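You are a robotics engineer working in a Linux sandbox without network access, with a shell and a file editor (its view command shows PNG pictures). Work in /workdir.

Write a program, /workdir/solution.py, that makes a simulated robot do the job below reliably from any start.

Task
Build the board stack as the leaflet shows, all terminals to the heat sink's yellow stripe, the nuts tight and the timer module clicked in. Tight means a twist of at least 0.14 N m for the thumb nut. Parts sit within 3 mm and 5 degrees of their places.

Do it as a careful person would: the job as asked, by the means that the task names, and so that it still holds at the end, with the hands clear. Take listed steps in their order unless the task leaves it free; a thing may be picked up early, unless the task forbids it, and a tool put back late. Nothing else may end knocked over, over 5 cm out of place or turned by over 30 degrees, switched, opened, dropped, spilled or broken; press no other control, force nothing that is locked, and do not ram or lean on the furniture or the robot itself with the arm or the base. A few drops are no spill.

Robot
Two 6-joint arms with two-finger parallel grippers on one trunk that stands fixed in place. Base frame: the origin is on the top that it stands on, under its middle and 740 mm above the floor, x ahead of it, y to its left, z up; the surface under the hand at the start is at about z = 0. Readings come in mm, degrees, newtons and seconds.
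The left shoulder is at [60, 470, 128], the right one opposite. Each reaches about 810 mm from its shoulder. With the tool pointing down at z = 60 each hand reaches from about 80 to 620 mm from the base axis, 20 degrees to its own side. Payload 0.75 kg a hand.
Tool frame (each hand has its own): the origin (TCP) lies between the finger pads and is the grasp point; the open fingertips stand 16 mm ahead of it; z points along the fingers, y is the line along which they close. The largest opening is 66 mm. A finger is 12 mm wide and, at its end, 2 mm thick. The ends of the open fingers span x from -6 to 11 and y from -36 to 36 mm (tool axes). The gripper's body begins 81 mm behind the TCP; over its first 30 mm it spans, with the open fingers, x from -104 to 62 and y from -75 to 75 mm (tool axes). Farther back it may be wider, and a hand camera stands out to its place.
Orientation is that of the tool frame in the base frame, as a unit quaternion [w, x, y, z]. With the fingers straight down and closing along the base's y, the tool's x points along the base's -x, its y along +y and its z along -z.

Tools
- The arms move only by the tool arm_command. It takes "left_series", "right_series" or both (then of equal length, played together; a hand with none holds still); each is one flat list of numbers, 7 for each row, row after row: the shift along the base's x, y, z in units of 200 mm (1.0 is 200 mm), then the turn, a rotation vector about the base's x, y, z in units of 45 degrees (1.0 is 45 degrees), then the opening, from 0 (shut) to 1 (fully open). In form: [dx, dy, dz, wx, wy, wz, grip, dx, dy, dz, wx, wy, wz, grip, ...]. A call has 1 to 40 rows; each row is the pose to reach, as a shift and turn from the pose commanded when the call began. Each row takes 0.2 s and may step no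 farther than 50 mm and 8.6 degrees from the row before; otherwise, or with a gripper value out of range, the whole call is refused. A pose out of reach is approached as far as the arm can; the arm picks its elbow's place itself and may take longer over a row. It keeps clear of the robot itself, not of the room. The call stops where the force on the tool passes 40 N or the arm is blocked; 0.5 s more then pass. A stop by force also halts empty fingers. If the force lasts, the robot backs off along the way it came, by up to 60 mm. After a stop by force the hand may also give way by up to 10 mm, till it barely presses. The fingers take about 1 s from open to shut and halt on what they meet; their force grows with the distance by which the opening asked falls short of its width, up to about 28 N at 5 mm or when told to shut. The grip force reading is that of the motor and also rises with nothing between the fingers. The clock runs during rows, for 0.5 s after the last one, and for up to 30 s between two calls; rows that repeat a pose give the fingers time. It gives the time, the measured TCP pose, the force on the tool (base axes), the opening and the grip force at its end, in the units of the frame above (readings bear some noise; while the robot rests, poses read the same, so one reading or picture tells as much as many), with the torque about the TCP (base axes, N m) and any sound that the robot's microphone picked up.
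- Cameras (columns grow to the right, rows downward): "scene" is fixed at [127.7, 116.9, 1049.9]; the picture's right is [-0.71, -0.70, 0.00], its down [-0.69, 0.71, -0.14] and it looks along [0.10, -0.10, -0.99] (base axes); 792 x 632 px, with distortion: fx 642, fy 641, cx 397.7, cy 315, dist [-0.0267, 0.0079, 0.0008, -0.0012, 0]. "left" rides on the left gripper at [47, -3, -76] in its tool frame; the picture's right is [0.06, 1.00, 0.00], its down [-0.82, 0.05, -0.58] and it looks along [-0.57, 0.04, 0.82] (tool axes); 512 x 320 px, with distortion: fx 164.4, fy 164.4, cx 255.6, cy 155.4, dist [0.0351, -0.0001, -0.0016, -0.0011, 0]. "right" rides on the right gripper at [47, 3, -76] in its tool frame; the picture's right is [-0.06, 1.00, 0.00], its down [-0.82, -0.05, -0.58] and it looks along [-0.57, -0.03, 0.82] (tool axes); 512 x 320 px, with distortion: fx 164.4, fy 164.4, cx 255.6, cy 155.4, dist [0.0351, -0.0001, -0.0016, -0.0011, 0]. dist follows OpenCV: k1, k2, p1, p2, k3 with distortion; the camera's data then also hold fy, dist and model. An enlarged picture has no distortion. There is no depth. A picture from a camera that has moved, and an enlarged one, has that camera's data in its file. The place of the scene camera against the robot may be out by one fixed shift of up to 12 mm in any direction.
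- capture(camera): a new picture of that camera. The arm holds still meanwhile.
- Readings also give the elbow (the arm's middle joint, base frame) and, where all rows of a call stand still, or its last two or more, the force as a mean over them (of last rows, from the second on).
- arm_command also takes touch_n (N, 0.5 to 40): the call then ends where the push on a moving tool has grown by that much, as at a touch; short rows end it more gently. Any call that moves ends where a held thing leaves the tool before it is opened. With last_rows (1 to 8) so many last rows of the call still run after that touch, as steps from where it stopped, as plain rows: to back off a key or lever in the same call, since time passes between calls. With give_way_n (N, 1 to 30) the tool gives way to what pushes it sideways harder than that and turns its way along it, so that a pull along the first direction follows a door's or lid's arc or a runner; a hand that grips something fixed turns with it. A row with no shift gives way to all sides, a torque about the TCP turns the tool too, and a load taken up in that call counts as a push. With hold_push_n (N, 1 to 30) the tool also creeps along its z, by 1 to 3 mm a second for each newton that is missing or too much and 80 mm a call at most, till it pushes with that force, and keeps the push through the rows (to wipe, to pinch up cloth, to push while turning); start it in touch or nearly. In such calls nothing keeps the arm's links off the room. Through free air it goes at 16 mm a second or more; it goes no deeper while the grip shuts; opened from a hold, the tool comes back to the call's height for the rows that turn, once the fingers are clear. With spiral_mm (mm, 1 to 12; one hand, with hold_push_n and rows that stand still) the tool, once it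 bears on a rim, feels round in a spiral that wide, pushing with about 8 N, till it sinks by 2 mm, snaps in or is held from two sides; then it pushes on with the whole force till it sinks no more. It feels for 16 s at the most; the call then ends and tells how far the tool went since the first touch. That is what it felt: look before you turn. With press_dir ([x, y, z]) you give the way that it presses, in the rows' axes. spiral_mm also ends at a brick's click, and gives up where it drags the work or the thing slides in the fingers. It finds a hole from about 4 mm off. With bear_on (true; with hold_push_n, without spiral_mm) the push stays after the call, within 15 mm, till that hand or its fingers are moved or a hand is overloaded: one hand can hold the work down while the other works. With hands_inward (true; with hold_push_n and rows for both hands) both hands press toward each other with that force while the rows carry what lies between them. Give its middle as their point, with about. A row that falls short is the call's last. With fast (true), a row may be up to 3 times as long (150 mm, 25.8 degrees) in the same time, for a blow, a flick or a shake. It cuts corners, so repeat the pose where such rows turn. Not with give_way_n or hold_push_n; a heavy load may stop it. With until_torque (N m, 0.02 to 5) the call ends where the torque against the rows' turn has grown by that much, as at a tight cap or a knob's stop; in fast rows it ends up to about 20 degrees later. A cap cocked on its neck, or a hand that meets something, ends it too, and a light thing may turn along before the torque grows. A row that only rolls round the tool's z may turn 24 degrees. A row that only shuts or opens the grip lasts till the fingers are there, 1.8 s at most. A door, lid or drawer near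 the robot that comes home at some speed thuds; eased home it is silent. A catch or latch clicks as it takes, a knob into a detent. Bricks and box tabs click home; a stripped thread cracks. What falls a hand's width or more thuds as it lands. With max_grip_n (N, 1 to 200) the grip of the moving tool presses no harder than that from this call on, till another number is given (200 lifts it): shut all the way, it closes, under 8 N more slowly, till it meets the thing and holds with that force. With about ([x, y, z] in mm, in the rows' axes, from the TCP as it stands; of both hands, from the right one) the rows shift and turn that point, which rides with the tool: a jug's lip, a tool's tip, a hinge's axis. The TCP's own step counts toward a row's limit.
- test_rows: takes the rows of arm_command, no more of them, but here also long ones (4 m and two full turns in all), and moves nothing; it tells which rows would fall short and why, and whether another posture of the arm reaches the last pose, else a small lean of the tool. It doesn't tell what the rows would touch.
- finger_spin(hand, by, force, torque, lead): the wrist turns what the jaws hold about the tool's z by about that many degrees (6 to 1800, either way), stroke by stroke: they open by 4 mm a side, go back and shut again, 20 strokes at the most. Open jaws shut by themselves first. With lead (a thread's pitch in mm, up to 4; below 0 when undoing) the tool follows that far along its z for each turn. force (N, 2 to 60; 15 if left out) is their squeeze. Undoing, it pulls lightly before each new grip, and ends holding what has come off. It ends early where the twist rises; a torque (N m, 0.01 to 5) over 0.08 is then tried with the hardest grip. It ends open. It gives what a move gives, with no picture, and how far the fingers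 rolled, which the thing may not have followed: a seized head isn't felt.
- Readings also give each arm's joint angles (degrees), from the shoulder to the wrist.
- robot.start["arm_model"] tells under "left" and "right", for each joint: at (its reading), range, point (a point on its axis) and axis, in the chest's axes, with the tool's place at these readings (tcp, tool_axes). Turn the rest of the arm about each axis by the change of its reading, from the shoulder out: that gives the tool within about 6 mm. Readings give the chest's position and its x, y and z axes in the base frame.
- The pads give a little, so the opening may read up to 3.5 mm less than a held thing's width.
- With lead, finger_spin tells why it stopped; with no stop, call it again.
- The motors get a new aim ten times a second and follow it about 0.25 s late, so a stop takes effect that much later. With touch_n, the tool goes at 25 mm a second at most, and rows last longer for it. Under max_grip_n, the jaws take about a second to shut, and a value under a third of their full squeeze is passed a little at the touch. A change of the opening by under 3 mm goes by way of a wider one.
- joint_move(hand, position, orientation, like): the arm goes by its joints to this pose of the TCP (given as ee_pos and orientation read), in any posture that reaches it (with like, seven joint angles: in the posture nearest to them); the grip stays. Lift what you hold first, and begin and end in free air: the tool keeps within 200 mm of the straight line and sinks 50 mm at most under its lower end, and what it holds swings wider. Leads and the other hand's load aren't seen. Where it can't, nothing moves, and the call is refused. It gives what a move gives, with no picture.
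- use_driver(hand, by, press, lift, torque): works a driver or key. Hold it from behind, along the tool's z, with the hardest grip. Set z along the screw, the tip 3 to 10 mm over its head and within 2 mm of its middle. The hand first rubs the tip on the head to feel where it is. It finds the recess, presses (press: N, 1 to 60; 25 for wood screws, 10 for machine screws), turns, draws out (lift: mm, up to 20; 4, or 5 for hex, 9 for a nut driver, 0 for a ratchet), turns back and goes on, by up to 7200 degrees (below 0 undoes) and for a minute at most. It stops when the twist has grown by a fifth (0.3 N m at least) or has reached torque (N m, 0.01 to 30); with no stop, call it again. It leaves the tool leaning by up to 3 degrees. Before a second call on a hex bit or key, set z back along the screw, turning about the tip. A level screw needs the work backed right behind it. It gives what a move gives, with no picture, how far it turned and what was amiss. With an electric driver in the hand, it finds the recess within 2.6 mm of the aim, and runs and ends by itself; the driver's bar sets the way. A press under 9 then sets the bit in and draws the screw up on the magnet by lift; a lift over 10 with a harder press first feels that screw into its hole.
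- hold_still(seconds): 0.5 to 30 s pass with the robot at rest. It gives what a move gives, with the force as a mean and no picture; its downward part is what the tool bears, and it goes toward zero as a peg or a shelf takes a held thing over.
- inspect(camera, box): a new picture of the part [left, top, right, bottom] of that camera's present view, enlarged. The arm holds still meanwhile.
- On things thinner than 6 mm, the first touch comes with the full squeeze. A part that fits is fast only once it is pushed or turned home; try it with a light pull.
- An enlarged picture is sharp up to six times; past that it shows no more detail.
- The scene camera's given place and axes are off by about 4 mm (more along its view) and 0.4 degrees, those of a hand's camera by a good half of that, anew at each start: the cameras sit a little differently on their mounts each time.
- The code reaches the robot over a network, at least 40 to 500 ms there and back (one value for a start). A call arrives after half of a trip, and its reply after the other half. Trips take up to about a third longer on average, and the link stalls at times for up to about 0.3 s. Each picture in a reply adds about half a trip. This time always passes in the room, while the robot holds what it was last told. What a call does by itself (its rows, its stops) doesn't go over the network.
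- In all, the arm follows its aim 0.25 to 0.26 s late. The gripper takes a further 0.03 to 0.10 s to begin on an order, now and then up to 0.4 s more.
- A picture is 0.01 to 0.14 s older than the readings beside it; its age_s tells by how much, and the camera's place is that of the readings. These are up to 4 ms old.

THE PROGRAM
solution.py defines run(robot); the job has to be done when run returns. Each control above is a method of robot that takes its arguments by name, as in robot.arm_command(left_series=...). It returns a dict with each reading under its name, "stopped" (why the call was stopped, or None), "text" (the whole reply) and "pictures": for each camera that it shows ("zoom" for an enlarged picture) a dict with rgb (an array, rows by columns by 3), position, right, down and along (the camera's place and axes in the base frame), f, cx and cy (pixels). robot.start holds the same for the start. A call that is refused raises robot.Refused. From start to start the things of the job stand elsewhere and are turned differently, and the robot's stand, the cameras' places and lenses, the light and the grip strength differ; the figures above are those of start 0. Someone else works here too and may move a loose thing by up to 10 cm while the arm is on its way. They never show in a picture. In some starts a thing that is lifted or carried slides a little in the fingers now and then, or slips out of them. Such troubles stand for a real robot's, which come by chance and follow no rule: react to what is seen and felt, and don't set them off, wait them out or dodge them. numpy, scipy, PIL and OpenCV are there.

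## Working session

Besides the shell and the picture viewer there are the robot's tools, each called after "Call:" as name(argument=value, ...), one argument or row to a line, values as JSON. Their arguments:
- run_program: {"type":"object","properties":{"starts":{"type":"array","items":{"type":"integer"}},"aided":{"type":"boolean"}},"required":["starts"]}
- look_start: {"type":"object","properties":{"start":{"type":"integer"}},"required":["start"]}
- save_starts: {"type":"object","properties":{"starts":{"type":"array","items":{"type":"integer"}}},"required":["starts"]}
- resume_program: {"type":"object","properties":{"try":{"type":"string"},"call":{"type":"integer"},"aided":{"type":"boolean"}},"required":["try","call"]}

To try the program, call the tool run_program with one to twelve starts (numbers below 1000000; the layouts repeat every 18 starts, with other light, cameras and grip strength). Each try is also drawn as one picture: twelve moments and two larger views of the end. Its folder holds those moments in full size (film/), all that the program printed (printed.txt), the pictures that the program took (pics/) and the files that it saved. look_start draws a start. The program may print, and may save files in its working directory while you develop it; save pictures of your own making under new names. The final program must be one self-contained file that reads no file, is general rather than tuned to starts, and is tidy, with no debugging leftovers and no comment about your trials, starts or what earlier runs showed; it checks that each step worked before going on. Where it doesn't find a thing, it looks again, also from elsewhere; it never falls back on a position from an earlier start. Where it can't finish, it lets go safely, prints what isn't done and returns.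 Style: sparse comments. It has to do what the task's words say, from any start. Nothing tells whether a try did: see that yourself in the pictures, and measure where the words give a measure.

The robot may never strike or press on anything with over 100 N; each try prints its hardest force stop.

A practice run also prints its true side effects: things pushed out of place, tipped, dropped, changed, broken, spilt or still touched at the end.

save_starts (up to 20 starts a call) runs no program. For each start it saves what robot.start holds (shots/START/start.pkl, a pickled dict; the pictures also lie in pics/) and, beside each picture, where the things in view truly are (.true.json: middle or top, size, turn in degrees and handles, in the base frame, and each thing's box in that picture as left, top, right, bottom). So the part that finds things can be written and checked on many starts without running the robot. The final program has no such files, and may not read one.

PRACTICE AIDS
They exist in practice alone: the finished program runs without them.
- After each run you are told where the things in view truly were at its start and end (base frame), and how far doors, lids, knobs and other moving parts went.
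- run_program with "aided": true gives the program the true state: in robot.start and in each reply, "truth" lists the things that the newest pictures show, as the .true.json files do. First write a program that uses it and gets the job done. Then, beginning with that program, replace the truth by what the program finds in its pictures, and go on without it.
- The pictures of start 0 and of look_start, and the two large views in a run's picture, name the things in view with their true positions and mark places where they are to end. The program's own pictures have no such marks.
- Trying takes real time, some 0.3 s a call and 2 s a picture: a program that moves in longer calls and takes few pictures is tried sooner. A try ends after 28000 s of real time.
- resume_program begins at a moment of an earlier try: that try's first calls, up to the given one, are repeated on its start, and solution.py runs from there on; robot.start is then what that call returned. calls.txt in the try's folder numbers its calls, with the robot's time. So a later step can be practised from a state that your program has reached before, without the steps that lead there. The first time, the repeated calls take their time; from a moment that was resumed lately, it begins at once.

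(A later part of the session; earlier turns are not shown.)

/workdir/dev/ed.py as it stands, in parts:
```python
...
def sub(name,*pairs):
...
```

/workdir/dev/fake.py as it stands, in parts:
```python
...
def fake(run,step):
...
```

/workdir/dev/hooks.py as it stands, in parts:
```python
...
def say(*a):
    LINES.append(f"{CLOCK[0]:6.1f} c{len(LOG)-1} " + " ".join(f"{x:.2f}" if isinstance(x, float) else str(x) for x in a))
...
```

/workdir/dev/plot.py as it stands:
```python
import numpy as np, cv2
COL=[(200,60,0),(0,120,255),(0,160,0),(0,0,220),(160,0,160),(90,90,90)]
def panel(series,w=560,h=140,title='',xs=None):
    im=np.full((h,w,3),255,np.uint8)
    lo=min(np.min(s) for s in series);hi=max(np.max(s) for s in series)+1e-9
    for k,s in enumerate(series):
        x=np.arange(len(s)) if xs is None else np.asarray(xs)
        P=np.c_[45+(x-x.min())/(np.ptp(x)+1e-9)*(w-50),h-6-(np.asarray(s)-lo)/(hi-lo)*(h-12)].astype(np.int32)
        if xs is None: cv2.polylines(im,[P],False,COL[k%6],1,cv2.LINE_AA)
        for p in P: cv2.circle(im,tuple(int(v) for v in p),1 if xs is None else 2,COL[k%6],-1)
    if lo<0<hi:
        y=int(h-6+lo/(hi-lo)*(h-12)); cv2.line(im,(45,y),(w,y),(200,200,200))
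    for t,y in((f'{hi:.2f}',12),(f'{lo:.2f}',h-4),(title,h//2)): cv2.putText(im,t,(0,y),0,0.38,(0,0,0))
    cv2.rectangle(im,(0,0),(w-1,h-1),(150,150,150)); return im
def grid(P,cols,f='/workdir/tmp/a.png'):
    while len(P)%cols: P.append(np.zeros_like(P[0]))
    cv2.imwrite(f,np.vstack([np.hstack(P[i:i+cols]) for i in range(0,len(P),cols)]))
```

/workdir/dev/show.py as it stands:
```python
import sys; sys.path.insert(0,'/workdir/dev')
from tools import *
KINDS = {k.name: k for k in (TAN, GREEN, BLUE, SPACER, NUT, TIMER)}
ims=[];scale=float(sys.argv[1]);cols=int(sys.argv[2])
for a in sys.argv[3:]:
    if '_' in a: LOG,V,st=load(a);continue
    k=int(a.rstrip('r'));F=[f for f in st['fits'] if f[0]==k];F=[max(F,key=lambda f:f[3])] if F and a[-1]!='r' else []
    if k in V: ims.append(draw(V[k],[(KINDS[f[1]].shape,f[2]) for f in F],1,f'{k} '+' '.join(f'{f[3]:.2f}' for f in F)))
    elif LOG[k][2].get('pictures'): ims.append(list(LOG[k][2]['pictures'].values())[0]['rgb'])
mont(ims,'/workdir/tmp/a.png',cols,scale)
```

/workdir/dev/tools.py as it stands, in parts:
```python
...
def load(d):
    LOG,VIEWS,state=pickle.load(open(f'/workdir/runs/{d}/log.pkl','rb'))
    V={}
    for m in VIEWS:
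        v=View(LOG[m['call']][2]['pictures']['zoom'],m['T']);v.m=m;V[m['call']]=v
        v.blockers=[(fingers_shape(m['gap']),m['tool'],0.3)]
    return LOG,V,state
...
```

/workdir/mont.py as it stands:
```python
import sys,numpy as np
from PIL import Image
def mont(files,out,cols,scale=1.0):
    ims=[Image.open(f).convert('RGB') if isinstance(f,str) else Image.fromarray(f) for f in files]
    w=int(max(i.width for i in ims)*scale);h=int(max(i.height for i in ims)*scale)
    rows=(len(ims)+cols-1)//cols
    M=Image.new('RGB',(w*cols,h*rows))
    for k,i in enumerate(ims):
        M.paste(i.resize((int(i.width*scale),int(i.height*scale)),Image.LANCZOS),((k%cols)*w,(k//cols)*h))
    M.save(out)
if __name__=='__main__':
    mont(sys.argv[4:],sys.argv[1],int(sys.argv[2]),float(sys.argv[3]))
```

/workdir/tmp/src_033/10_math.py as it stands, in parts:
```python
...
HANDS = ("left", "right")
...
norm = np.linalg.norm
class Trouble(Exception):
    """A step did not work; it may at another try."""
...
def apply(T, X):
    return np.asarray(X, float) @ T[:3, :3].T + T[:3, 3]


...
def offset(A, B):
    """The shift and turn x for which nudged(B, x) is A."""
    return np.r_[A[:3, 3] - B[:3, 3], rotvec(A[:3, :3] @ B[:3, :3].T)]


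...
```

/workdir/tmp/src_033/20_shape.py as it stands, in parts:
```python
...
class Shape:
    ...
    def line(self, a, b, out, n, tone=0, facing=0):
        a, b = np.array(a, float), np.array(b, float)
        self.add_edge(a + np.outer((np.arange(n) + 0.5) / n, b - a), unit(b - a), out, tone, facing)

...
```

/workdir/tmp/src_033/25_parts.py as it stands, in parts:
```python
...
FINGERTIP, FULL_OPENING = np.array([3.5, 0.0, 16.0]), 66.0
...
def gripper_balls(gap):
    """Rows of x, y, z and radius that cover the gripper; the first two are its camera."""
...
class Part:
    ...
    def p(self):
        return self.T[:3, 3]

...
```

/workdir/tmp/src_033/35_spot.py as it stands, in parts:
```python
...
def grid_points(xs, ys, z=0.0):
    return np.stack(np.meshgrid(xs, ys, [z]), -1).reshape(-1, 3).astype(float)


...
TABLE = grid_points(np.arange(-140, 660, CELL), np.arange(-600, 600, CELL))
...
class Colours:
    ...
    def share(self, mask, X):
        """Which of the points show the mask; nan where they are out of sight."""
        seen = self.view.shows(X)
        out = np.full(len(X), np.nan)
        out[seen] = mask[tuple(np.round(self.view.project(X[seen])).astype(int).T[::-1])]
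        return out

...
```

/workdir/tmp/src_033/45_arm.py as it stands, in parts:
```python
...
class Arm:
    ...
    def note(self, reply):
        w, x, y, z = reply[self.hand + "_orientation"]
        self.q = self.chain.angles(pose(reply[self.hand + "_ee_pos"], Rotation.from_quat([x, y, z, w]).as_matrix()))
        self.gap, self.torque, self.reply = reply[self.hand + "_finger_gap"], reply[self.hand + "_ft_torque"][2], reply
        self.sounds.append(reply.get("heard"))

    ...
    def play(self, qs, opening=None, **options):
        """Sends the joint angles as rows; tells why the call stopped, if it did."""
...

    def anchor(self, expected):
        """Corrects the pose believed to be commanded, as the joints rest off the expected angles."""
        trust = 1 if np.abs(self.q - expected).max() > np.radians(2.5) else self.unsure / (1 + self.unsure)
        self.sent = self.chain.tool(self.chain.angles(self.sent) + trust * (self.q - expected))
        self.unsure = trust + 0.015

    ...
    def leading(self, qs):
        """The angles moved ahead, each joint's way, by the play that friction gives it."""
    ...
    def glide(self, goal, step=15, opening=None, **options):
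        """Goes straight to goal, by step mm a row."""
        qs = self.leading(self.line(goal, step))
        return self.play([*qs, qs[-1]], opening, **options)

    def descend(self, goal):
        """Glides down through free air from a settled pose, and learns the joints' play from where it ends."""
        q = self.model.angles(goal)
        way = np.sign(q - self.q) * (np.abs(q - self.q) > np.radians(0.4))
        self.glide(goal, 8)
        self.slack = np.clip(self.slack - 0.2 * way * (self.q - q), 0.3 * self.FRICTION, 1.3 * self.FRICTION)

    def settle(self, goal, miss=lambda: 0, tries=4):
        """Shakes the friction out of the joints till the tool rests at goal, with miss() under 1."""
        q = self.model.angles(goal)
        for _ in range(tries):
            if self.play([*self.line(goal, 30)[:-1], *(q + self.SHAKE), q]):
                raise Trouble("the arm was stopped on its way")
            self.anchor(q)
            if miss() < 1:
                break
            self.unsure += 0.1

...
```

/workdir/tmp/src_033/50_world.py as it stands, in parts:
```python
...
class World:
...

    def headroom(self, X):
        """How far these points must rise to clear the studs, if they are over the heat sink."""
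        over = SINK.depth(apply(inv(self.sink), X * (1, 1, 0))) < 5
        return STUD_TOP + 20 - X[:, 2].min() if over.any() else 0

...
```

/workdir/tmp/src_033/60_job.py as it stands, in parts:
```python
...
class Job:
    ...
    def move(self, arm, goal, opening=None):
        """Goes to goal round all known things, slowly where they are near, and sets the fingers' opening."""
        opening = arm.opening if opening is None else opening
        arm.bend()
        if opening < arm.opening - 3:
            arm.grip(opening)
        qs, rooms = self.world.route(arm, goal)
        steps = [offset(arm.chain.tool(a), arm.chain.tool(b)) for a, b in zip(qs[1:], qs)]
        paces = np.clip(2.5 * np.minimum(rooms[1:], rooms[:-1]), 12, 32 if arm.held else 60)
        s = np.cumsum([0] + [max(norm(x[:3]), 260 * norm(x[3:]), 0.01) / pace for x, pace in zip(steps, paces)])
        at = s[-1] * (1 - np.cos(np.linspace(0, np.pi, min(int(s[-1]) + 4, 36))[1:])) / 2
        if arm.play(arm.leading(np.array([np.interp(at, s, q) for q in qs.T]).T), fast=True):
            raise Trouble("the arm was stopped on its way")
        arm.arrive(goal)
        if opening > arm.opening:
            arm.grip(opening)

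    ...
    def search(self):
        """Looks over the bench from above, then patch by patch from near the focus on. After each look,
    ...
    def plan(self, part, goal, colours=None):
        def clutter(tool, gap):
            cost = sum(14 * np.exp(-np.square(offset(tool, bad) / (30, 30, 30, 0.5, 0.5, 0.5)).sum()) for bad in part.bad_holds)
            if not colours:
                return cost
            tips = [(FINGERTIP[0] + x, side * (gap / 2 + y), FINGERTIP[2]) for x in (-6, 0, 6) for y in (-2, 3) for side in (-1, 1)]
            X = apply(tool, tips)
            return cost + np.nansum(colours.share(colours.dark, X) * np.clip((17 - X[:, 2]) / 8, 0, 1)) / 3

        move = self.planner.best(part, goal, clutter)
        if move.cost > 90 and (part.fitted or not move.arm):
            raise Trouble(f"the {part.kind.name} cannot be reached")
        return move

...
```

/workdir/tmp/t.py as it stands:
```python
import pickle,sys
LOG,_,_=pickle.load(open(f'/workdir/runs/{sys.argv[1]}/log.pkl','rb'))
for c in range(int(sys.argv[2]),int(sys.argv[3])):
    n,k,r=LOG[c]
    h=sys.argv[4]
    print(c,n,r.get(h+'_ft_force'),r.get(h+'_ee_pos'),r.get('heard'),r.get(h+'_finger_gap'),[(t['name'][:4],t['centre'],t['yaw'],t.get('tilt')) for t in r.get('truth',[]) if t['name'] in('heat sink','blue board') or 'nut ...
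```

```bash
cd /workdir && python3 dev/show.py 1.0 3 033_start67 171r 174 178 && python3 tmp/t.py 033_start67 176 187 right | cut -c1-200; python3 - <<'EOF'
import pickle
LOG,V,st=pickle.load(open('/workdir/runs/033_start56/log.pkl','rb'))
for c in (180,181,182,183): print(c,{k:v for k,v in LOG[c][1].items() if 'series' not in k},[l for l in LOG[c][2]['text'].split('\n') if not l.startswith(('right','chest','left_elb'))])
EOF
```

```text
176 arm_command [0.8, 0.8, 2.3] [223.9, -143.7, 34.5] None 28.1 [('thum', [74.0, -356.0, 7.0], -133.0, 0), ('thum', [139.0, -78.0, 7.0], -84.0, 0), ('thum', [59.0, -138.0, 7.0], -94.0, 0), ('thum', [3
177 arm_command [0.8, 0.1, -0.1] [224.0, -142.8, 33.3] None 28.1 [('thum', [74.0, -356.0, 7.0], -133.0, 0), ('thum', [139.0, -78.0, 7.0], -84.0, 0), ('thum', [59.0, -138.0, 7.0], -94.0, 0), ('thum', [
178 inspect None None None None [('thum', [74.0, -356.0, 7.0], -133.0, 0), ('thum', [139.0, -78.0, 7.0], -84.0, 0), ('thum', [59.0, -138.0, 7.0], -94.0, 0), ('thum', [353.0, -7.0, 7.0], -93.0, 0)]
179 arm_command [4.4, 7.2, 30.1] [228.7, -137.2, 28.3] None 28.1 [('thum', [74.0, -356.0, 7.0], -133.0, 0), ('thum', [139.0, -78.0, 7.0], -84.0, 0), ('thum', [59.0, -138.0, 7.0], -94.0, 0), ('thum', [
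180 arm_command [5.4, 3.0, 15.8] [230.3, -137.9, 22.8] None 28.1 [('thum', [74.0, -356.0, 7.0], -133.0, 0), ('thum', [139.0, -78.0, 7.0], -84.0, 0), ('thum', [59.0, -138.0, 7.0], -94.0, 0), ('thum', [
181 arm_command [7.2, 2.0, 30.9] [228.1, -141.7, 12.7] None 28.1 [('thum', [74.0, -356.0, 7.0], -133.0, 0), ('thum', [139.0, -78.0, 7.0], -84.0, 0), ('thum', [59.0, -138.0, 7.0], -94.0, 0), ('thum', [
182 arm_command [8.6, 3.8, 28.5] [226.0, -143.0, 12.5] None 28.1 [('thum', [74.0, -356.0, 7.0], -133.0, 0), ('thum', [139.0, -78.0, 7.0], -84.0, 0), ('thum', [59.0, -138.0, 7.0], -94.0, 0), ('thum', [
183 arm_command [6.0, 4.1, 29.0] [224.8, -143.6, 12.0] None 28.1 [('thum', [74.0, -356.0, 7.0], -133.0, 0), ('thum', [139.0, -78.0, 7.0], -84.0, 0), ('thum', [59.0, -138.0, 7.0], -94.0, 0), ('thum', [
184 arm_command [9.2, 1.0, 38.1] [226.3, -143.0, 12.7] None 10.6 [('thum', [74.0, -356.0, 7.0], -133.0, 0), ('thum', [139.0, -78.0, 7.0], -84.0, 0), ('thum', [59.0, -138.0, 7.0], -94.0, 0), ('thum', [
185 arm_command [-0.6, -0.8, 0.6] [226.4, -142.7, 13.4] None 10.6 [('thum', [74.0, -356.0, 7.0], -133.0, 0), ('thum', [139.0, -78.0, 7.0], -84.0, 0), ('thum', [59.0, -138.0, 7.0], -94.0, 0), ('thum', 
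186 arm_command [-2.9, -6.4, -0.6] [276.9, 50.8, 148.8] None 10.6 [('thum', [74.0, -356.0, 7.0], -133.0, 0), ('thum', [139.0, -78.0, 7.0], -84.0, 0), ('thum', [59.0, -138.0, 7.0], -94.0, 0), ('thum', 
180 {'touch_n': 12} ['t: 297.5', 'left_ee_pos: [356.4, -1.4, 103.3]', 'left_orientation: [-0.117, -0.691, 0.703, -0.12]', 'left_ft_force: [-3.4, 5.8, -3.2]', 'left_ft_torque: [-0.11, -0.1, -0.02]', 'left_finger_gap: 49.2', 'left_gripper_force: 33.2', 'left_joint angles: [53.8, 31.7, 0.0, 69.9, 12.6, 63.2, 138.6]', "left joints allow a turn about the tool's z of: [310.0, -30.0]", "stopped in row 2 (left hand): the force on the tool changed by as much as was asked; the commanded pose now lies on the row's line, as far along as the tool got"]
181 {'hold_push_n': 6, 'spiral_mm': 2.5, 'press_dir': [0, 0, -1]} ['t: 317.0', 'left_ee_pos: [357.6, -0.5, 74.9]', 'left_orientation: [-0.116, -0.694, 0.7, -0.125]', 'left_ft_force: [-8.9, -0.3, 3.4]', 'left_mean force: [-1.72, 0.36, 6.01]', 'left_ft_torque: [0.07, -0.05, -0.06]', 'left_finger_gap: 49.2', 'left_gripper_force: 32.9', 'left_joint angles: [53.8, 32.7, 0.0, 73.8, 13.1, 57.8, 137.8]', "left joints allow a turn about the tool's z of: [310.0, -30.0]", 'the left tool went since the first touch: [-0.2, 2.5, -0.5]']
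182 {} ['t: 319.0', 'left_ee_pos: [357.7, -0.4, 74.7]', 'left_orientation: [-0.116, -0.693, 0.7, -0.125]', 'left_ft_force: [0.4, 1.2, -0.5]', 'left_mean force: [-0.67, 0.99, -0.23]', 'left_ft_torque: [-0.02, 0.01, 0.01]', 'left_finger_gap: 61.4', 'left_gripper_force: 0.1', 'left_joint angles: [53.8, 32.7, 0.0, 73.8, 13.0, 57.8, 137.7]', "left hand out of reach, approached as far as the arm can: row 1 (row 1: the arm can't take that pose from this posture; short by 0.0 mm and 3.0 degrees)", "left joints allow a turn about the tool's z of: [310.0, -30.0]"]
183 {} ['t: 320.5', 'left_ee_pos: [370.2, 10.7, 107.4]', 'left_orientation: [-0.116, -0.693, 0.701, -0.12]', 'left_ft_force: [-0.5, 1.0, -3.2]', 'left_ft_torque: [-0.12, -0.05, 0.04]', 'left_finger_gap: 61.4', 'left_gripper_force: 0.1', 'left_joint angles: [51.8, 31.2, 0.0, 70.0, 12.9, 63.9, 137.0]', "left joints allow a turn about the tool's z of: [310.0, -30.0]"]
```

View /workdir/tmp/a.png

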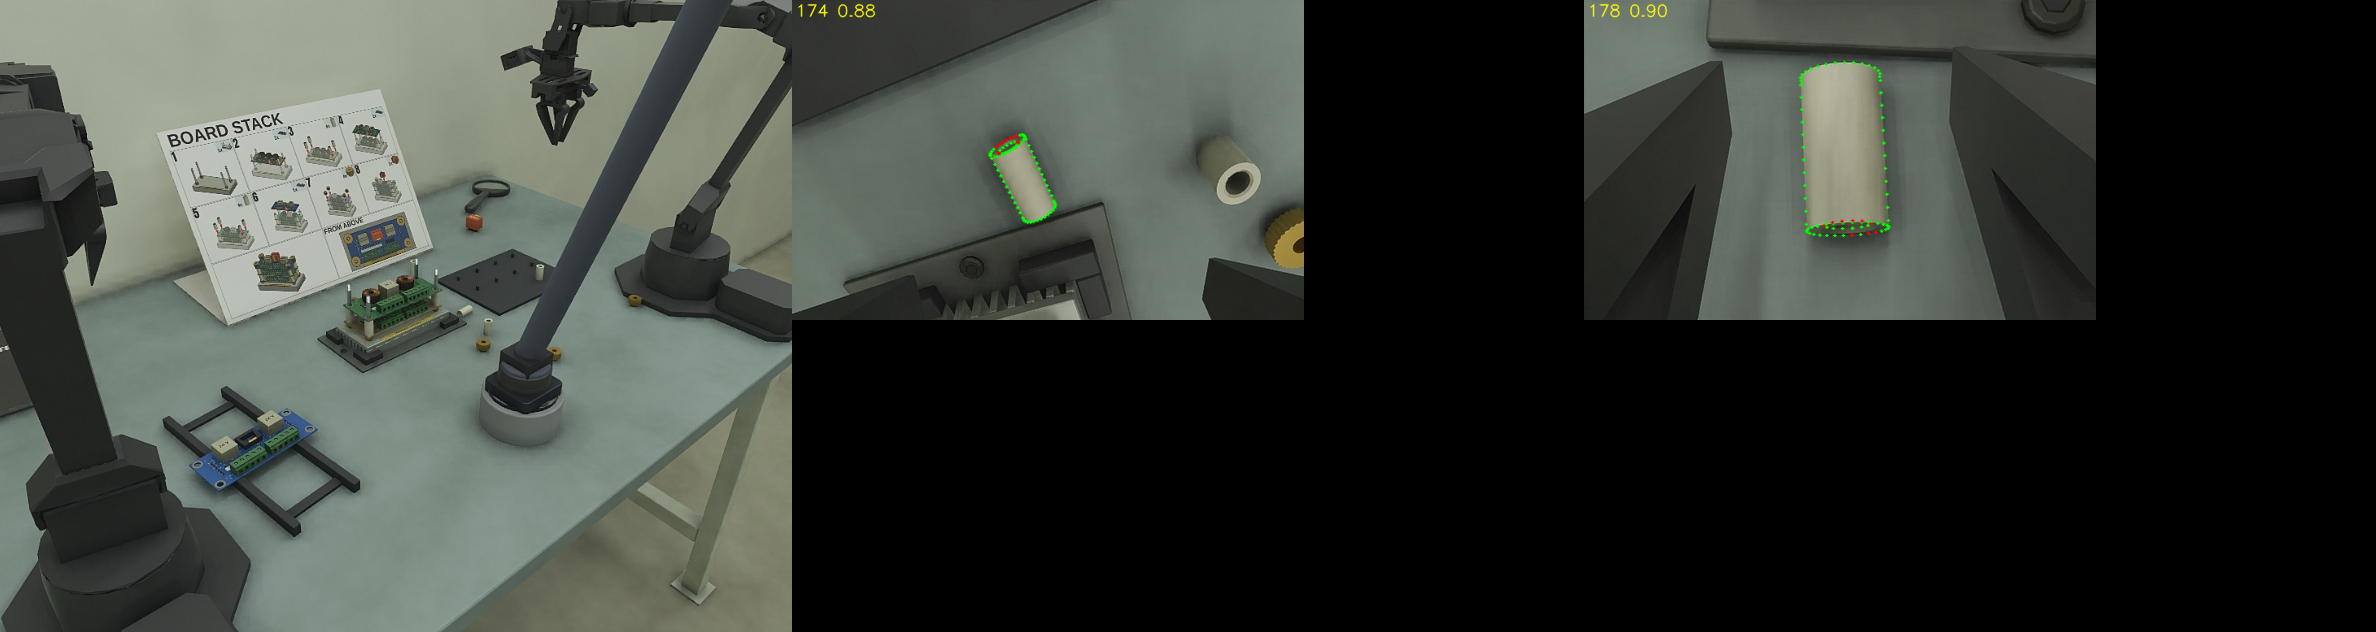

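```bash
cd /workdir && sed -n '/^def gripper_balls/,/^def /p' src/25_parts.py | head -24; cat > tmp/t8.py <<'EOF'
import sys; sys.path.insert(0,'/workdir/dev')
from fake import *
j=fake('033_start67',6);LOG,V,st=load('033_start67');a=j.arms[1]
print([(p.kind.name[:3],p.p.round()) for p in j.world.parts])
for c in (179,183):
    a.note(LOG[c][2]);B=gripper_balls(28);X=apply(a.T,B[:,:3])
    for x,r in sorted(zip(X.tolist(),B[:,3]),key=lambda t:t[0][2]-t[1]):
        if r>12 and x[2]-r<60: print(c,np.round(x),r,round(x[2]-r,1))
# high forces in all of the last runs
for d in sorted(glob.glob('/workdir/runs/03[23]*')):
    LOG,_,_=pickle.load(open(d+'/log.pkl','rb'))
    print(d[-11:],[(c,int(max(norm(r[h+'_ft_force']) for h in HANDS))) for c,(n,k,r) in enumerate(LOG) if 'left_ft_force' in r and max(norm(r[h+'_ft_force']) for h in HANDS)>19 and 'hold_push_n' not in k])
EOF
python3 tmp/t8.py
```

```text
def gripper_balls(gap):
    """Rows of x, y, z and radius that cover the gripper; the first two are its camera."""
    balls = [(53, 0, -79, 15), (35, 0, -84, 9), (-50, 0, -135, 16)]
    for back in (1.2, 3.5, 6.5, 10, 15, 21, 28, 36, 45, 55, 66):
        x, half, inner, outer = finger_section(back)
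        r = (outer - inner) / 2
        for side, across in itertools.product((-1, 1), (-1, 0, 1)):
            balls.append((x + across * (half - 0.7 * r), side * (gap / 2 + inner + r), 16 - back, r))
    balls += [(x, y, -97, 18) for x in (-10, 12) for y in range(-63, 64, 18)]
    balls += [(x, y, z, 21) for x, z in ((-80, -135), (-97, -124)) for y in (-10, 10)]
    balls += [(0, 0, z, 38) for z in (-135, -170, -205)]
    return np.array(balls, float)


def leaflet_shape():
[('blu', array([140., 296.,   9.])), ('tim', array([ 435., -360.,   16.])), ('thu', array([  61., -346.,    9.])), ('thu', array([340.,  -2.,   9.])), ('thu', array([127., -69.,   9.])), ('spa', array([ 207., -113.,   14.])), ('spa', array([ 154., -107.,   14.]))]
179 [ 230. -281.   44.] 21.0 23.2
179 [ 250. -278.   46.] 21.0 24.5
179 [ 229. -277.   64.] 21.0 43.1
179 [ 248. -275.   65.] 21.0 44.4
183 [ 225. -286.   33.] 21.0 12.2
183 [ 245. -284.   33.] 21.0 12.4
183 [ 224. -282.   53.] 21.0 32.0
183 [ 244. -280.   53.] 21.0 32.3
183 [ 163. -213.   76.] 18.0 57.9
183 [ 181. -211.   76.] 18.0 58.1
183 [ 199. -209.   76.] 18.0 58.4
183 [ 216. -207.   77.] 18.0 58.6
183 [ 232. -261.   75.] 16.0 58.6
183 [ 234. -205.   77.] 18.0 58.8
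183 [ 252. -203.   77.] 18.0 59.1
183 [ 270. -201.   77.] 18.0 59.3
183 [ 288. -199.   78.] 18.0 59.5
032_start48 []
032_start50 []
032_start51 []
032_start52 []
032_start53 []
032_start54 []
032_start55 []
032_start56 [(576, 21), (578, 19), (606, 20), (608, 21), (636, 20), (744, 19)]
032_start57 []
032_start58 []
032_start59 []
032_start60 []
033_start50 []
033_start56 []
033_start61 []
033_start62 []
033_start63 []
033_start64 []
033_start65 []
033_start66 []
033_start67 [(179, 31), (181, 31), (182, 30), (183, 29), (184, 39)]
033_start68 []
033_start69 []
033_start70 []
```

```bash
cd /workdir && cat > tmp/t9.py <<'EOF'
import sys,re; sys.path.insert(0,'/workdir/dev')
from tools import *
for d in sorted(glob.glob(f'/workdir/runs/{sys.argv[1]}*')):
    LOG,_,st=pickle.load(open(d+'/log.pkl','rb'))
    L=open(d+'/say.txt').read().split('\n');out=[]
    for c,(n,k,r) in enumerate(LOG):
        if 'spiral_mm' in k:
            step=max(s for s,(cc,_) in st['snaps'].items() if cc<=c)
            g=next(l for l in L if ' glide' in l and int(l.split()[1][1:])>c)
            x=np.array(re.search(r'\[([^\]]*)\]',g).group(1).split(),float)
            t0=next(LOG[j][2]['t'] for j in range(c-1,0,-1) if 't' in LOG[j][2])
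            out.append(f"s{step}c{c}:{r['t']-t0:.0f}s {norm(x[:2]):.0f}/{x[2]:.0f}")
    print(d[-11:],' | '.join(out))
EOF
python3 tmp/t9.py 03[23]; grep -l joint_move runs/*/calls.txt | tail -5; grep -h joint_move runs/0[23]*/calls.txt | head -5 | cut -c1-300
```

```text
032_start48 s0c45:12s 6/-21 | s5c176:5s 2/-11 | s7c223:8s 0/-7 | s10c306:5s 2/-9 | s15c645:7s 1/-5
032_start50 s0c47:21s 7/-14 | s7c228:18s 6/-24 | s8c252:5s 1/-7
032_start51 s0c44:13s 0/-7 | s0c45:6s 0/-7 | s0c51:6s 1/-7 | s0c52:12s 1/-7 | s5c169:8s 1/-8 | s6c192:5s 1/-6 | s8c279:19s 2/-16 | s10c326:17s 5/-16 | s15c642:6s 1/-6
032_start52 s4c146:6s 1/-4 | s4c147:7s 1/-4 | s5c172:4s 0/-11 | s8c250:5s 1/-8 | s10c335:6s 0/-9 | s15c624:3s 1/-6
032_start53 s15c557:3s 1/-2
032_start54 s0c44:3s 1/-5 | s0c45:9s 1/-5 | s5c162:3s 2/-9 | s5c163:8s 2/-9 | s10c294:3s 1/-10 | s15c657:3s 1/-5
032_start55 s0c44:10s 1/-7 | s5c160:8s 2/-8 | s15c572:3s 0/-7
032_start56 s0c52:10s 2/-8 | s1c79:9s 1/-22 | s6c195:5s 1/-8 | s6c196:11s 1/-8 | s6c202:10s 0/-8 | s7c233:9s 1/-8 | s8c256:6s 0/-7 | s9c279:8s 1/-6
032_start57 s0c45:10s 2/-6 | s4c142:6s 0/-5 | s5c188:20s 4/-20 | s6c211:20s 8/-18 | s7c235:6s 2/-10 | s15c582:9s 3/-5
032_start58 s0c46:8s 2/-9 | s2c91:6s 1/-4 | s5c178:3s 7/-16 | s5c179:19s 7/-16 | s10c294:4s 1/-9 | s15c570:3s 0/-7
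032_start59 s0c45:8s 2/-8 | s10c315:18s 7/-17 | s15c641:8s 0/-7
032_start60 s4c146:12s 1/-8 | s9c267:7s 1/-8 | s15c763:4s 1/-4
033_start50 s0c47:8s 2/-6 | s5c180:19s 2/-14 | s6c206:9s 1/-4 | s10c307:8s 0/-8 | s15c710:7s 1/-4
033_start56 s5c181:20s 17/-18 | s15c644:3s 1/-3
033_start61 s0c45:8s 1/-8 | s15c645:8s 1/-6
033_start62 s0c46:6s 6/-23 | s0c47:22s 6/-23 | s3c126:10s 2/-13 | s5c174:3s 1/-10 | s5c175:10s 1/-10 | s6c199:11s 1/-12 | s7c224:19s 11/-16 | s8c258:6s 1/-8 | s10c306:6s 2/-12 | s15c633:3s 2/-6
033_start63 s0c45:22s 5/-18 | s2c92:6s 0/-3 | s15c698:7s 1/-4
033_start64 s6c189:5s 2/-8 | s8c237:6s 1/-6 | s15c609:7s 1/-8
033_start65 s0c45:7s 1/-11 | s2c95:9s 3/-20 | s5c165:4s 2/-12 | s8c240:6s 1/-7 | s10c286:3s 1/-12 | s15c656:7s 1/-9
033_start66 s5c158:8s 1/-10 | s6c182:4s 1/-6 | s15c591:4s 0/-6
033_start67 s0c45:9s 2/-8 | s15c627:7s 0/-6
033_start68 s3c127:6s 1/-7 | s15c599:4s 1/-6
033_start69 s0c55:6s 2/-21 | s0c56:21s 2/-21 | s5c172:19s 6/-16 | s15c658:9s 0/-6
033_start70 s9c294:6s 1/-6 | s15c594:7s 0/-7
runs/028_start44/calls.txt
runs/030_start21/calls.txt
runs/031_start49/calls.txt
runs/032_start58/calls.txt
runs/032_start59/calls.txt
3 4.4 s joint_move
6 9.7 s joint_move
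3 4.8 s joint_move
4 5.7 s joint_move
5 6.5 s joint_move
```

```bash
cd /workdir && cat > tmp/e2.py <<'EOF'
import sys; sys.path.insert(0,'dev')
from ed import sub
sub('45',
'''        self.glide(goal, 8)
        self.slack =''','''        self.keep_free(self.glide(goal, 8))
        self.slack =''',
'''            if self.play([*self.line(goal, 30)[:-1], *(q + self.SHAKE), q]):
                raise Trouble("the arm was stopped on its way")
''','''            self.keep_free(self.play([*self.line(goal, 30)[:-1], *(q + self.SHAKE), q]))
''',
'''    def anchor(self, expected):''','''    def keep_free(self, stopped):
        """Checks that a move through free air met nothing."""
        if stopped or norm(self.reply[self.hand + "_ft_force"]) > 24:
            raise Trouble("the arm was stopped on its way")

    def anchor(self, expected):''')
sub('60',
'''        if arm.play(arm.leading(np.array([np.interp(at, s, q) for q in qs.T]).T), fast=True):
            raise Trouble("the arm was stopped on its way")
''','''        arm.keep_free(arm.play(arm.leading(np.array([np.interp(at, s, q) for q in qs.T]).T), fast=True))
''',
('        def clutter(tool, gap):','        move = self.planner.best'),
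'''        def clutter(tool, gap):
            apart = [norm(offset(tool, bad) / (30, 30, 30, 0.5, 0.5, 0.5)) for bad in part.bad_holds]
            cost = 14 * np.exp(-np.square(apart)).sum() + self.world.overhang(tool)
            if not colours:
                return cost
            X = apply(tool, FINGERTIP + grid_points((-6, 0, 6), np.outer((-1, 1), (gap / 2 - 2, gap / 2 + 3))))
            return cost + np.nansum(colours.share(colours.dark, X) * np.clip((17 - X[:, 2]) / 8, 0, 1)) / 3

''')
sub('50',
'''    def headroom(self, X):''','''    def overhang(self, T):
        """A cost for the gripper's body being low over a place that is not known to be bare."""
        balls = gripper_balls(FULL_OPENING)
        X = apply(T, balls[:, :3])
        low = X[(balls[:, 3] > 12) & (X[:, 2] - balls[:, 3] < 34)]
        if not len(low):
            return 0
        return min((~self.bare[norm((TABLE - low.mean(0))[:, :2], axis=1) < 40]).sum() / 4, 7)

    def headroom(self, X):''')
EOF
python3 tmp/e2.py && grep -n "FINGERTIP =" src/25_parts.py; ./build.sh && python3 dev/lint.py; awk 'length>120{print FILENAME":"FNR": "$0}' src/*.py
```

```text
unused globals ['run']
unused attrs ['__lt__']
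unknown attrs ['FIRM', 'LIGHT', 'LOOSE', 'REACH']
long lines 24
src/25_parts.py:119:         corners = [(x + dx, side * (gap / 2 + y), z) for z, x, half, *faces in sections for dx in (-half, half) for y in faces]
src/35_spot.py:23:         return np.vstack([grid_points(*(np.linspace(c - r, c + r, int(2 * r / step) + 1) for c, r in ((x, w), (y, h))), z)
src/35_spot.py:88:         self.pale = (red - self.background(red) > 0.035) & (red < 0.17) & (np.abs(blue + 0.04) < 0.12) & (self.gleam > -0.15)
src/35_spot.py:139:         return [b.footprint for b in self.blobs(self.yellow | (self.blue < -0.3) & (self.red > 0.05) & (self.light > -0.1), SINK_TOP, 7)
src/35_spot.py:165:         """Poses near the guess, however turned, that best match the board's colours: a search by trial and refinement."""
src/35_spot.py:174:                 p, R = guess + x[:, :3] @ self.view.T[:3, :3].T, Rotation.from_rotvec(x[:, 3:]).as_matrix() @ turn(EZ, yaw)
src/35_spot.py:175:                 outside, *inside = (self.view.project(X @ R.transpose(0, 2, 1) + p[:, None]) for X in (rim, *patches.values()))
src/35_spot.py:196:         for kind, area, length, width in ((TIMER, (260, 1150), 48, 15), (NUT, (130, 520), 31, 11), (SPACER, (45, 430), 36, 7)):
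src/35_spot.py:296:     if fit.count < (80 if kind.is_board else 26) or apply(fit.T, kind.hull)[:, 2].min() < (-3 if kind is SPACER else -9):
src/45_arm.py:150:             self.sent = self.chain.tool(self.chain.angles(self.sent) + off - np.clip(off, -self.FRICTION / 2, self.FRICTION / 2))
src/45_arm.py:314:         self.sweep([(a, self.LOOSE) for a in np.linspace(self.recentre(), degrees, 5)[[0, 0, 1, 2, 3, 4]]] + [(degrees, opening)])
src/50_world.py:70:         things = [f[:2] for f in self.fixed()[:2]] + [(part.kind.shape, part.T) for part in self.parts if part.kind.is_board]
src/50_world.py:125:             return np.array([self.gaps(T, balls)[:, 0].min(), X[:, 2].min(), min(arm.zone_room(T), arm.zone_gap(X[2:]).min())])
src/50_world.py:133:         needed = np.minimum((22, 64, 30), np.minimum(room(start) + np.outer(s, growth), room(goal) + np.outer(1 - s, growth)) - 2)
src/50_world.py:141:             X = X + (rise * EZ + (pull if pull >= 0 else pull + 30) * inward + ahead * EX) * np.sqrt(4 * s * (1 - s))[:, None]
src/50_world.py:249:             rolls = [arm.chain.limits[5, 0] if kind is NUT and on_stack else arm.model.angles(tool)[5] for _, _, tool in puts]
src/50_world.py:281:         return [at_rest(kind, pose(spot, turn(EZ, yaw) @ R)) for spot in self.handy_spots(kind, giver, taker) for yaw in yaws]
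src/60_job.py:91:         seen = [self.scene_view()] + [Colours(View(pictures[arm.hand], T @ arm.mount, [(fingers_shape(FULL_OPENING), T, 1)]), arm.table)
src/60_job.py:122:                     self.world.parts = [other for other in self.world.parts if other.kind is not kind or norm(other.p - p) > 18]
src/60_job.py:143:             cost = arm.strain(T) + 6 * (x * x + y * y) + (arm is not self.busy) + 0.3 * abs(arm.model.angles(T)[5] - arm.q[5])
src/60_job.py:205:             self.travel(arm, arm.within_reach(self.aimed(arm, centre + np.multiply(eye, (1, side, 1)), centre, yaw, 0.7)))
src/60_job.py:452:         arm, tool = min(itertools.product(self.arms, tools), key=lambda option: self.planner.awkwardness(*option, 25, 40))
src/60_job.py:467:         view = arm.look(apply(goal, kind.hull * (1 + 12 / kind.radius)), [(SINK, world.sink, 0), (world.stack, world.sink, -0.5)])
src/60_job.py:472:         seen = fit.share > (0.78 if kind is NUT else 0.66) and fit.count > 24 and Colours(view, arm.table).matches(kind, fit.T)
```

```bash
cd /workdir && cat src/20_shape.py; sed -n 1,132p src/25_parts.py; sed -n '/^def leaflet_shape/,/^class Kind/p' src/25_parts.py
```

```text
# ---------------------------------------------------------------- shapes

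class Shape:
    """Boxes, upright cylinders and flat marks. Edges are sampled with an outward direction
    and a tone: 1 where the inside is brighter, -1 where darker, 0 where unknown. An edge
    with a facing counts only when it is seen from that side. Edges are sharp within slack."""

    def __init__(self, slack=0.3):
        self.slack = slack
        self.boxes, self.cylinders, self.wedges, self.sides, self.edges = [], [], [], [], []

    def add_edge(self, X, along, out, tone=0, facing=0):
        self.edges.append(np.c_[X, 0 * X + along, 0 * X + out, np.full(len(X), tone), 0 * X + facing])

    def line(self, a, b, out, n, tone=0, facing=0):
        a, b = np.array(a, float), np.array(b, float)
        self.add_edge(a + np.outer((np.arange(n) + 0.5) / n, b - a), unit(b - a), out, tone, facing)

    def rect(self, x, y, z, lx, ly, nx, ny, tone=0, far_only=False):
        centre, u, v = np.array([x, y, z]), EX * lx / 2, EY * ly / 2
        for side, span, n in ((v, u, nx), (-v, u, nx), (u, v, ny), (-u, v, ny)):
            self.line(centre + side - span, centre + side + span, unit(side), n, tone, -side * far_only)

    def ring(self, x, y, z, r, n, tone=0, facing=0):
        a = (np.arange(n) + 0.5) * 2 * np.pi / n
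        out = np.c_[np.cos(a), np.sin(a), 0 * a]
        self.add_edge(out * r + (x, y, z), np.cross(EZ, out), out, tone, facing)

    def box(self, x, y, z0, z1, lx, ly, n=0):
        self.boxes.append(((x - lx / 2, y - ly / 2, z0), (x + lx / 2, y + ly / 2, z1)))
        for sx, sy in itertools.product((-1, 1), repeat=2) if n else ():
            corner = x + sx * lx / 2, y + sy * ly / 2
            self.line((*corner, z0), (*corner, z1), (sx, sy, 0), n)

    def cylinder(self, x, y, z0, z1, r, n=0):
        self.cylinders.append((x, y, z0, z1, r))
        self.sides += [(x, y, z0 + (z1 - z0) * (i + 0.5) / n, r) for i in range(n)]

    def include(self, other, at):
        x, y, z = at
        self.boxes += [tuple(np.add(b, at)) for b in other.boxes]
        self.cylinders += [tuple(np.add(c, (x, y, z, z, 0))) for c in other.cylinders]
        self.sides += [tuple(np.add(s, (x, y, z, 0))) for s in other.sides]
        self.edges += [e + np.r_[at, np.zeros(10)] for e in other.edges]

    def samples(self, eye):
        """Rows of point, tangent, outward direction, tone and facing, as seen from eye."""
        rows = list(self.edges)
        if self.sides:
            S = np.array(self.sides)
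            d = (eye - S[:, :3]) * (1, 1, 0)
            c = np.minimum(S[:, 3] / (norm(d, axis=1) + 1e-9), 1)[:, None]
            for s in (-1, 1):
                out = unit(d) * c + s * np.cross(EZ, unit(d)) * np.sqrt(1 - c * c)
                rows.append(np.c_[S[:, :3] + out * S[:, 3:], np.tile(EZ, (len(S), 1)), out, np.zeros((len(S), 4))])
        return np.vstack(rows)

    def hides(self, X, eye, grow=-0.15):
        """Which of the points the solids hide from eye."""
        D = eye - X
        X, D = X.T.copy()[:, None], np.where(np.abs(D) < 1e-6, 1e-6, D).T.copy()[:, None]
        hidden = np.zeros(X.shape[2], bool)
        if self.boxes:
            low, high = np.array(self.boxes).transpose(1, 2, 0)[..., None]
            a, b = (low - grow - X) / D, (high + grow - X) / D
            hidden |= crosses(np.minimum(a, b).max(0), np.maximum(a, b).min(0)).any(0)
        if self.cylinders:
            x, y, z0, z1, r = np.array(self.cylinders).T[..., None]
            x, y = X[0] - x, X[1] - y
            dd, pd = D[0] ** 2 + D[1] ** 2, x * D[0] + y * D[1]
            root = np.sqrt(np.maximum(pd * pd - dd * (x * x + y * y - (r + grow) ** 2), 0))
            a, b = (z0 - grow - X[2]) / D[2], (z1 + grow - X[2]) / D[2]
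            hidden |= crosses(np.maximum((-pd - root) / dd, np.minimum(a, b)),
                              np.minimum((-pd + root) / dd, np.maximum(a, b))).any(0)
        for planes in self.wedges:
            rate = planes[:, :3] @ D[:, 0] + 1e-9
            t = (grow - planes[:, 3:] - planes[:, :3] @ X[:, 0]) / rate
            hidden |= crosses(np.where(rate < 0, t, 0).max(0), np.where(rate > 0, t, 1).min(0))
        return hidden

    def depth(self, X):
        """Distance of the points from the boxes and cylinders; negative inside."""
        X = np.asarray(X, float).T.copy()[:, None]
        outside = []
        if self.boxes:
            low, high = np.array(self.boxes).transpose(1, 2, 0)[..., None]
            outside.append(np.maximum(low - X, X - high))
        if self.cylinders:
            x, y, z0, z1, r = np.array(self.cylinders).T[..., None]
            outside.append(np.array([np.hypot(X[0] - x, X[1] - y) - r, np.maximum(z0 - X[2], X[2] - z1)]))
        depths = [(norm(np.maximum(d, 0), axis=0) + np.minimum(d.max(0), 0)).min(0) for d in outside]
        return np.min([np.full(X.shape[2], 1e6), *depths], 0)


def crosses(enter, leave):
    return np.maximum(enter, 0) < np.minimum(leave, 1)


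# The heat sink's frame lies on the table, x along it, the yellow stripe towards -y. A board's
# frame lies in its upper face, the terminals towards -y. Small parts have theirs in the middle.
STUDS = [(-63, 22), (-63, -22), (63, 22), (63, -22)]
SINK_TOP, STANDOFF_TOP, STUD_TOP = 23.5, 32.0, 94.0
PCB, SPACER_LENGTH, PITCH, TIGHT = 2.2, 24.0, 1.0, 0.14
FITTINGS_X, SOCKET_Y, SOCKET_TOP = (-32, 0, 32), 12.0, 7.0
FINGERTIP, FULL_OPENING = np.array([3.5, 0.0, 16.0]), 66.0
TIMER_SEAT = pose((0, SOCKET_Y, SOCKET_TOP + 8))
LEAFLET_LEAN = 31.5
BENCH_HALF = (600, 385)


def sink_shape():
    s = Shape()
    s.box(0, 0, 0, 3, 200, 110)
    s.rect(0, 0, 0.3, 200, 110, 24, 14, -1)
    s.rect(0, 0, 3, 200, 110, 24, 14, -1, far_only=True)
    s.box(0, 0, 3, SINK_TOP, 155.7, 73.5)
    s.rect(0, 0, SINK_TOP, 155.7, 73.5, 24, 12, 1)
    s.rect(0, -33.3, SINK_TOP, 99.7, 6.5, 16, 3)
    for x, y in STUDS:
        s.box(np.sign(x) * 74, np.sign(y) * 33, 3, 12, 28, 28)
        s.cylinder(x, y, SINK_TOP, STANDOFF_TOP, 5.5)
        s.cylinder(x, y, STANDOFF_TOP, STUD_TOP - 1, 2.8, 20)
    return s


def board_shape(fittings):
    s = Shape()
    s.box(0, 0, -PCB, 0, 140, 58)
    s.rect(0, 0, 0, 140, 58, 22, 10, far_only=True)
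    s.rect(0, 0, -PCB, 140, 58, 22, 10)
    s.rect(-21, -8.5, 0, 50.3, 5.7, 10, 2, 1)
    s.rect(25, -7.7, 1, 22, 7.5, 5, 2, -1)
    for x, y in STUDS:
        s.ring(x, y, 0, 6.05, 14, 1)
        s.ring(x, y, 0, 3.45, 10)
    for x in (-23.5, 23.5):
        s.box(x, -20.3, 0, 11.7, 41.2, 12.6)
        s.rect(x, -20.3, 11.7, 41.2, 12.6, 8, 3)
    for x, fitting in zip(FITTINGS_X, fittings):
        if fitting == "coil":
            s.cylinder(x, 12, 0, 15, 13)
        elif fitting == "relay":
            s.box(x, 12, 0, 15.7, 21.9, 21.9)
            s.rect(x, 12, 15.7, 21.9, 21.9, 5, 5, 1)
        else:
            s.box(x, SOCKET_Y, 0, SOCKET_TOP, 25, 19)
            s.rect(x, SOCKET_Y, SOCKET_TOP, 25, 19, 6, 5)
            s.rect(x, 4, SOCKET_TOP, 10.2, 2.9, 5, 2, 1)
    return s


def spacer_shape():
    s = Shape()
    s.cylinder(0, 0, -12, 12, 6.17, 12)
    for end in (-1, 1):
        s.ring(0, 0, 12 * end, 6.18, 28)
        s.ring(0, 0, 11.3 * end, 3.48, 14, facing=end * EZ)
    return s


def nut_shape():
    s = Shape(slack=0.9)
    s.cylinder(0, 0, -1.7, 7, 9.65, 6)
    s.cylinder(0, 0, -7, -1.7, 6, 3)
    for z, r, n, tone in ((7, 9.65, 47, 0), (-1.7, 9.65, 47, 0), (-7, 6, 28, 0), (7, 3.3, 22, 0), (-7, 3.3, 22, 0)):
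        s.ring(0, 0, z, r, n, tone)
    return s


def timer_shape():
    s = Shape(slack=0.7)
    s.box(0, 0, -7.7, 13.7, 25.8, 20.8, 7)
    s.rect(0, 0, 13.7, 25.8, 20.8, 12, 10)
    s.rect(0, 0, -7.7, 25.8, 20.8, 12, 10)
    s.rect(0, -8.95, 14.2, 10.2, 3.7, 8, 4)
    for x in (-5.1, 5.1):
        s.line((x, -10.8, -4), (x, -10.8, 14), (x, 0, 0), 6)
    s.box(0, 0, -14, -8, 17, 10)
    return s


def stud_tip_shape():
    s = Shape()
    s.cylinder(0, 0, -6.5, -1, 2.95, 8)
    s.ring(0, 0, -1, 2.95, 12)
    s.ring(0, 0, 0, 2.05, 30)
    return s


def pad_shape():
    """The top board's pad round a stud, in the frame of the stud's tip."""
    s = Shape(slack=0.45)
    s.ring(0, 0, STANDOFF_TOP + 3 * PCB + 2 * SPACER_LENGTH - STUD_TOP, 5.95, 48, 1)
    return s


def fingertips_shape(gap):
    s = Shape()
    for side in (-1, 1):
        tip = FINGERTIP + side * (gap / 2 - 0.13) * EY
        near, far, inward = tip + 4.86 * EX, tip - 4.86 * EX, -side * EY
        s.line(far, near, inward, 12, -1)
        s.line(near + side * 2.23 * EY, near + (3.9, side * 11.26, -20), EZ, 14, -1)
        s.line(far, far + (-7.16, side * 1.98, -20), inward, 14, -1)
    return s


def finger_section(back):
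    """A finger's middle and half width in x, and its inner and outer face, so far back from its tip."""
    return FINGERTIP[0] - 0.08 * back, min(4.9 + 0.28 * back, 24), 0.1 * back, min(2.1 + 0.45 * back, 27)


def fingers_shape(gap):
    s = Shape()
    sections = [(16 - back, *finger_section(back)) for back in (0, 55, 80)]
    for side in (-1, 1):
        corners = [(x + dx, side * (gap / 2 + y), z) for z, x, half, *faces in sections for dx in (-half, half) for y in faces]
        s.wedges.append(np.unique(ConvexHull(corners).equations.round(4), axis=0))
    s.box(0, 0, -110, -70, 60, 150)
    return s


@functools.cache
def gripper_balls(gap):
    """Rows of x, y, z and radius that cover the gripper; the first two are its camera."""
    balls = [(53, 0, -79, 15), (35, 0, -84, 9), (-50, 0, -135, 16)]
    for back in (1.2, 3.5, 6.5, 10, 15, 21, 28, 36, 45, 55, 66):
        x, half, inner, outer = finger_section(back)
        r = (outer - inner) / 2
        for side, across in itertools.product((-1, 1), (-1, 0, 1)):
def leaflet_shape():
    """The sheet, in a frame at the middle of its foot with z up the page."""
    s = Shape()
    s.box(5, 0, 0, 300, 10, 424)
    return s


def stands_shape(shoulders):
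    """The trunk, which leans back, and the arms' stands."""
    s = Shape()
    s.cylinder(0, 0, 0, 56, 54)
    s.cylinder(0, 0, 56, 100, 39)
    for z in range(100, 500, 40):
        s.cylinder(20 - 0.35 * z, 0, z, z + 40, 25 + z / 40)
    for x, y, _ in shoulders:
        s.cylinder(x, y, 0, 22, 100)
        s.cylinder(x, y, 22, 200, 66)
        s.box(x - 140, y, 0, 70, 130, 130)
    return s


def wall_shape():
    """The wall behind the bench, to whose middle the heat sink's nest is screwed."""
    s = Shape()
    s.box(0, BENCH_HALF[1] + 200, 0, 1000, 2000, 400)
    return s


class Kind:
```

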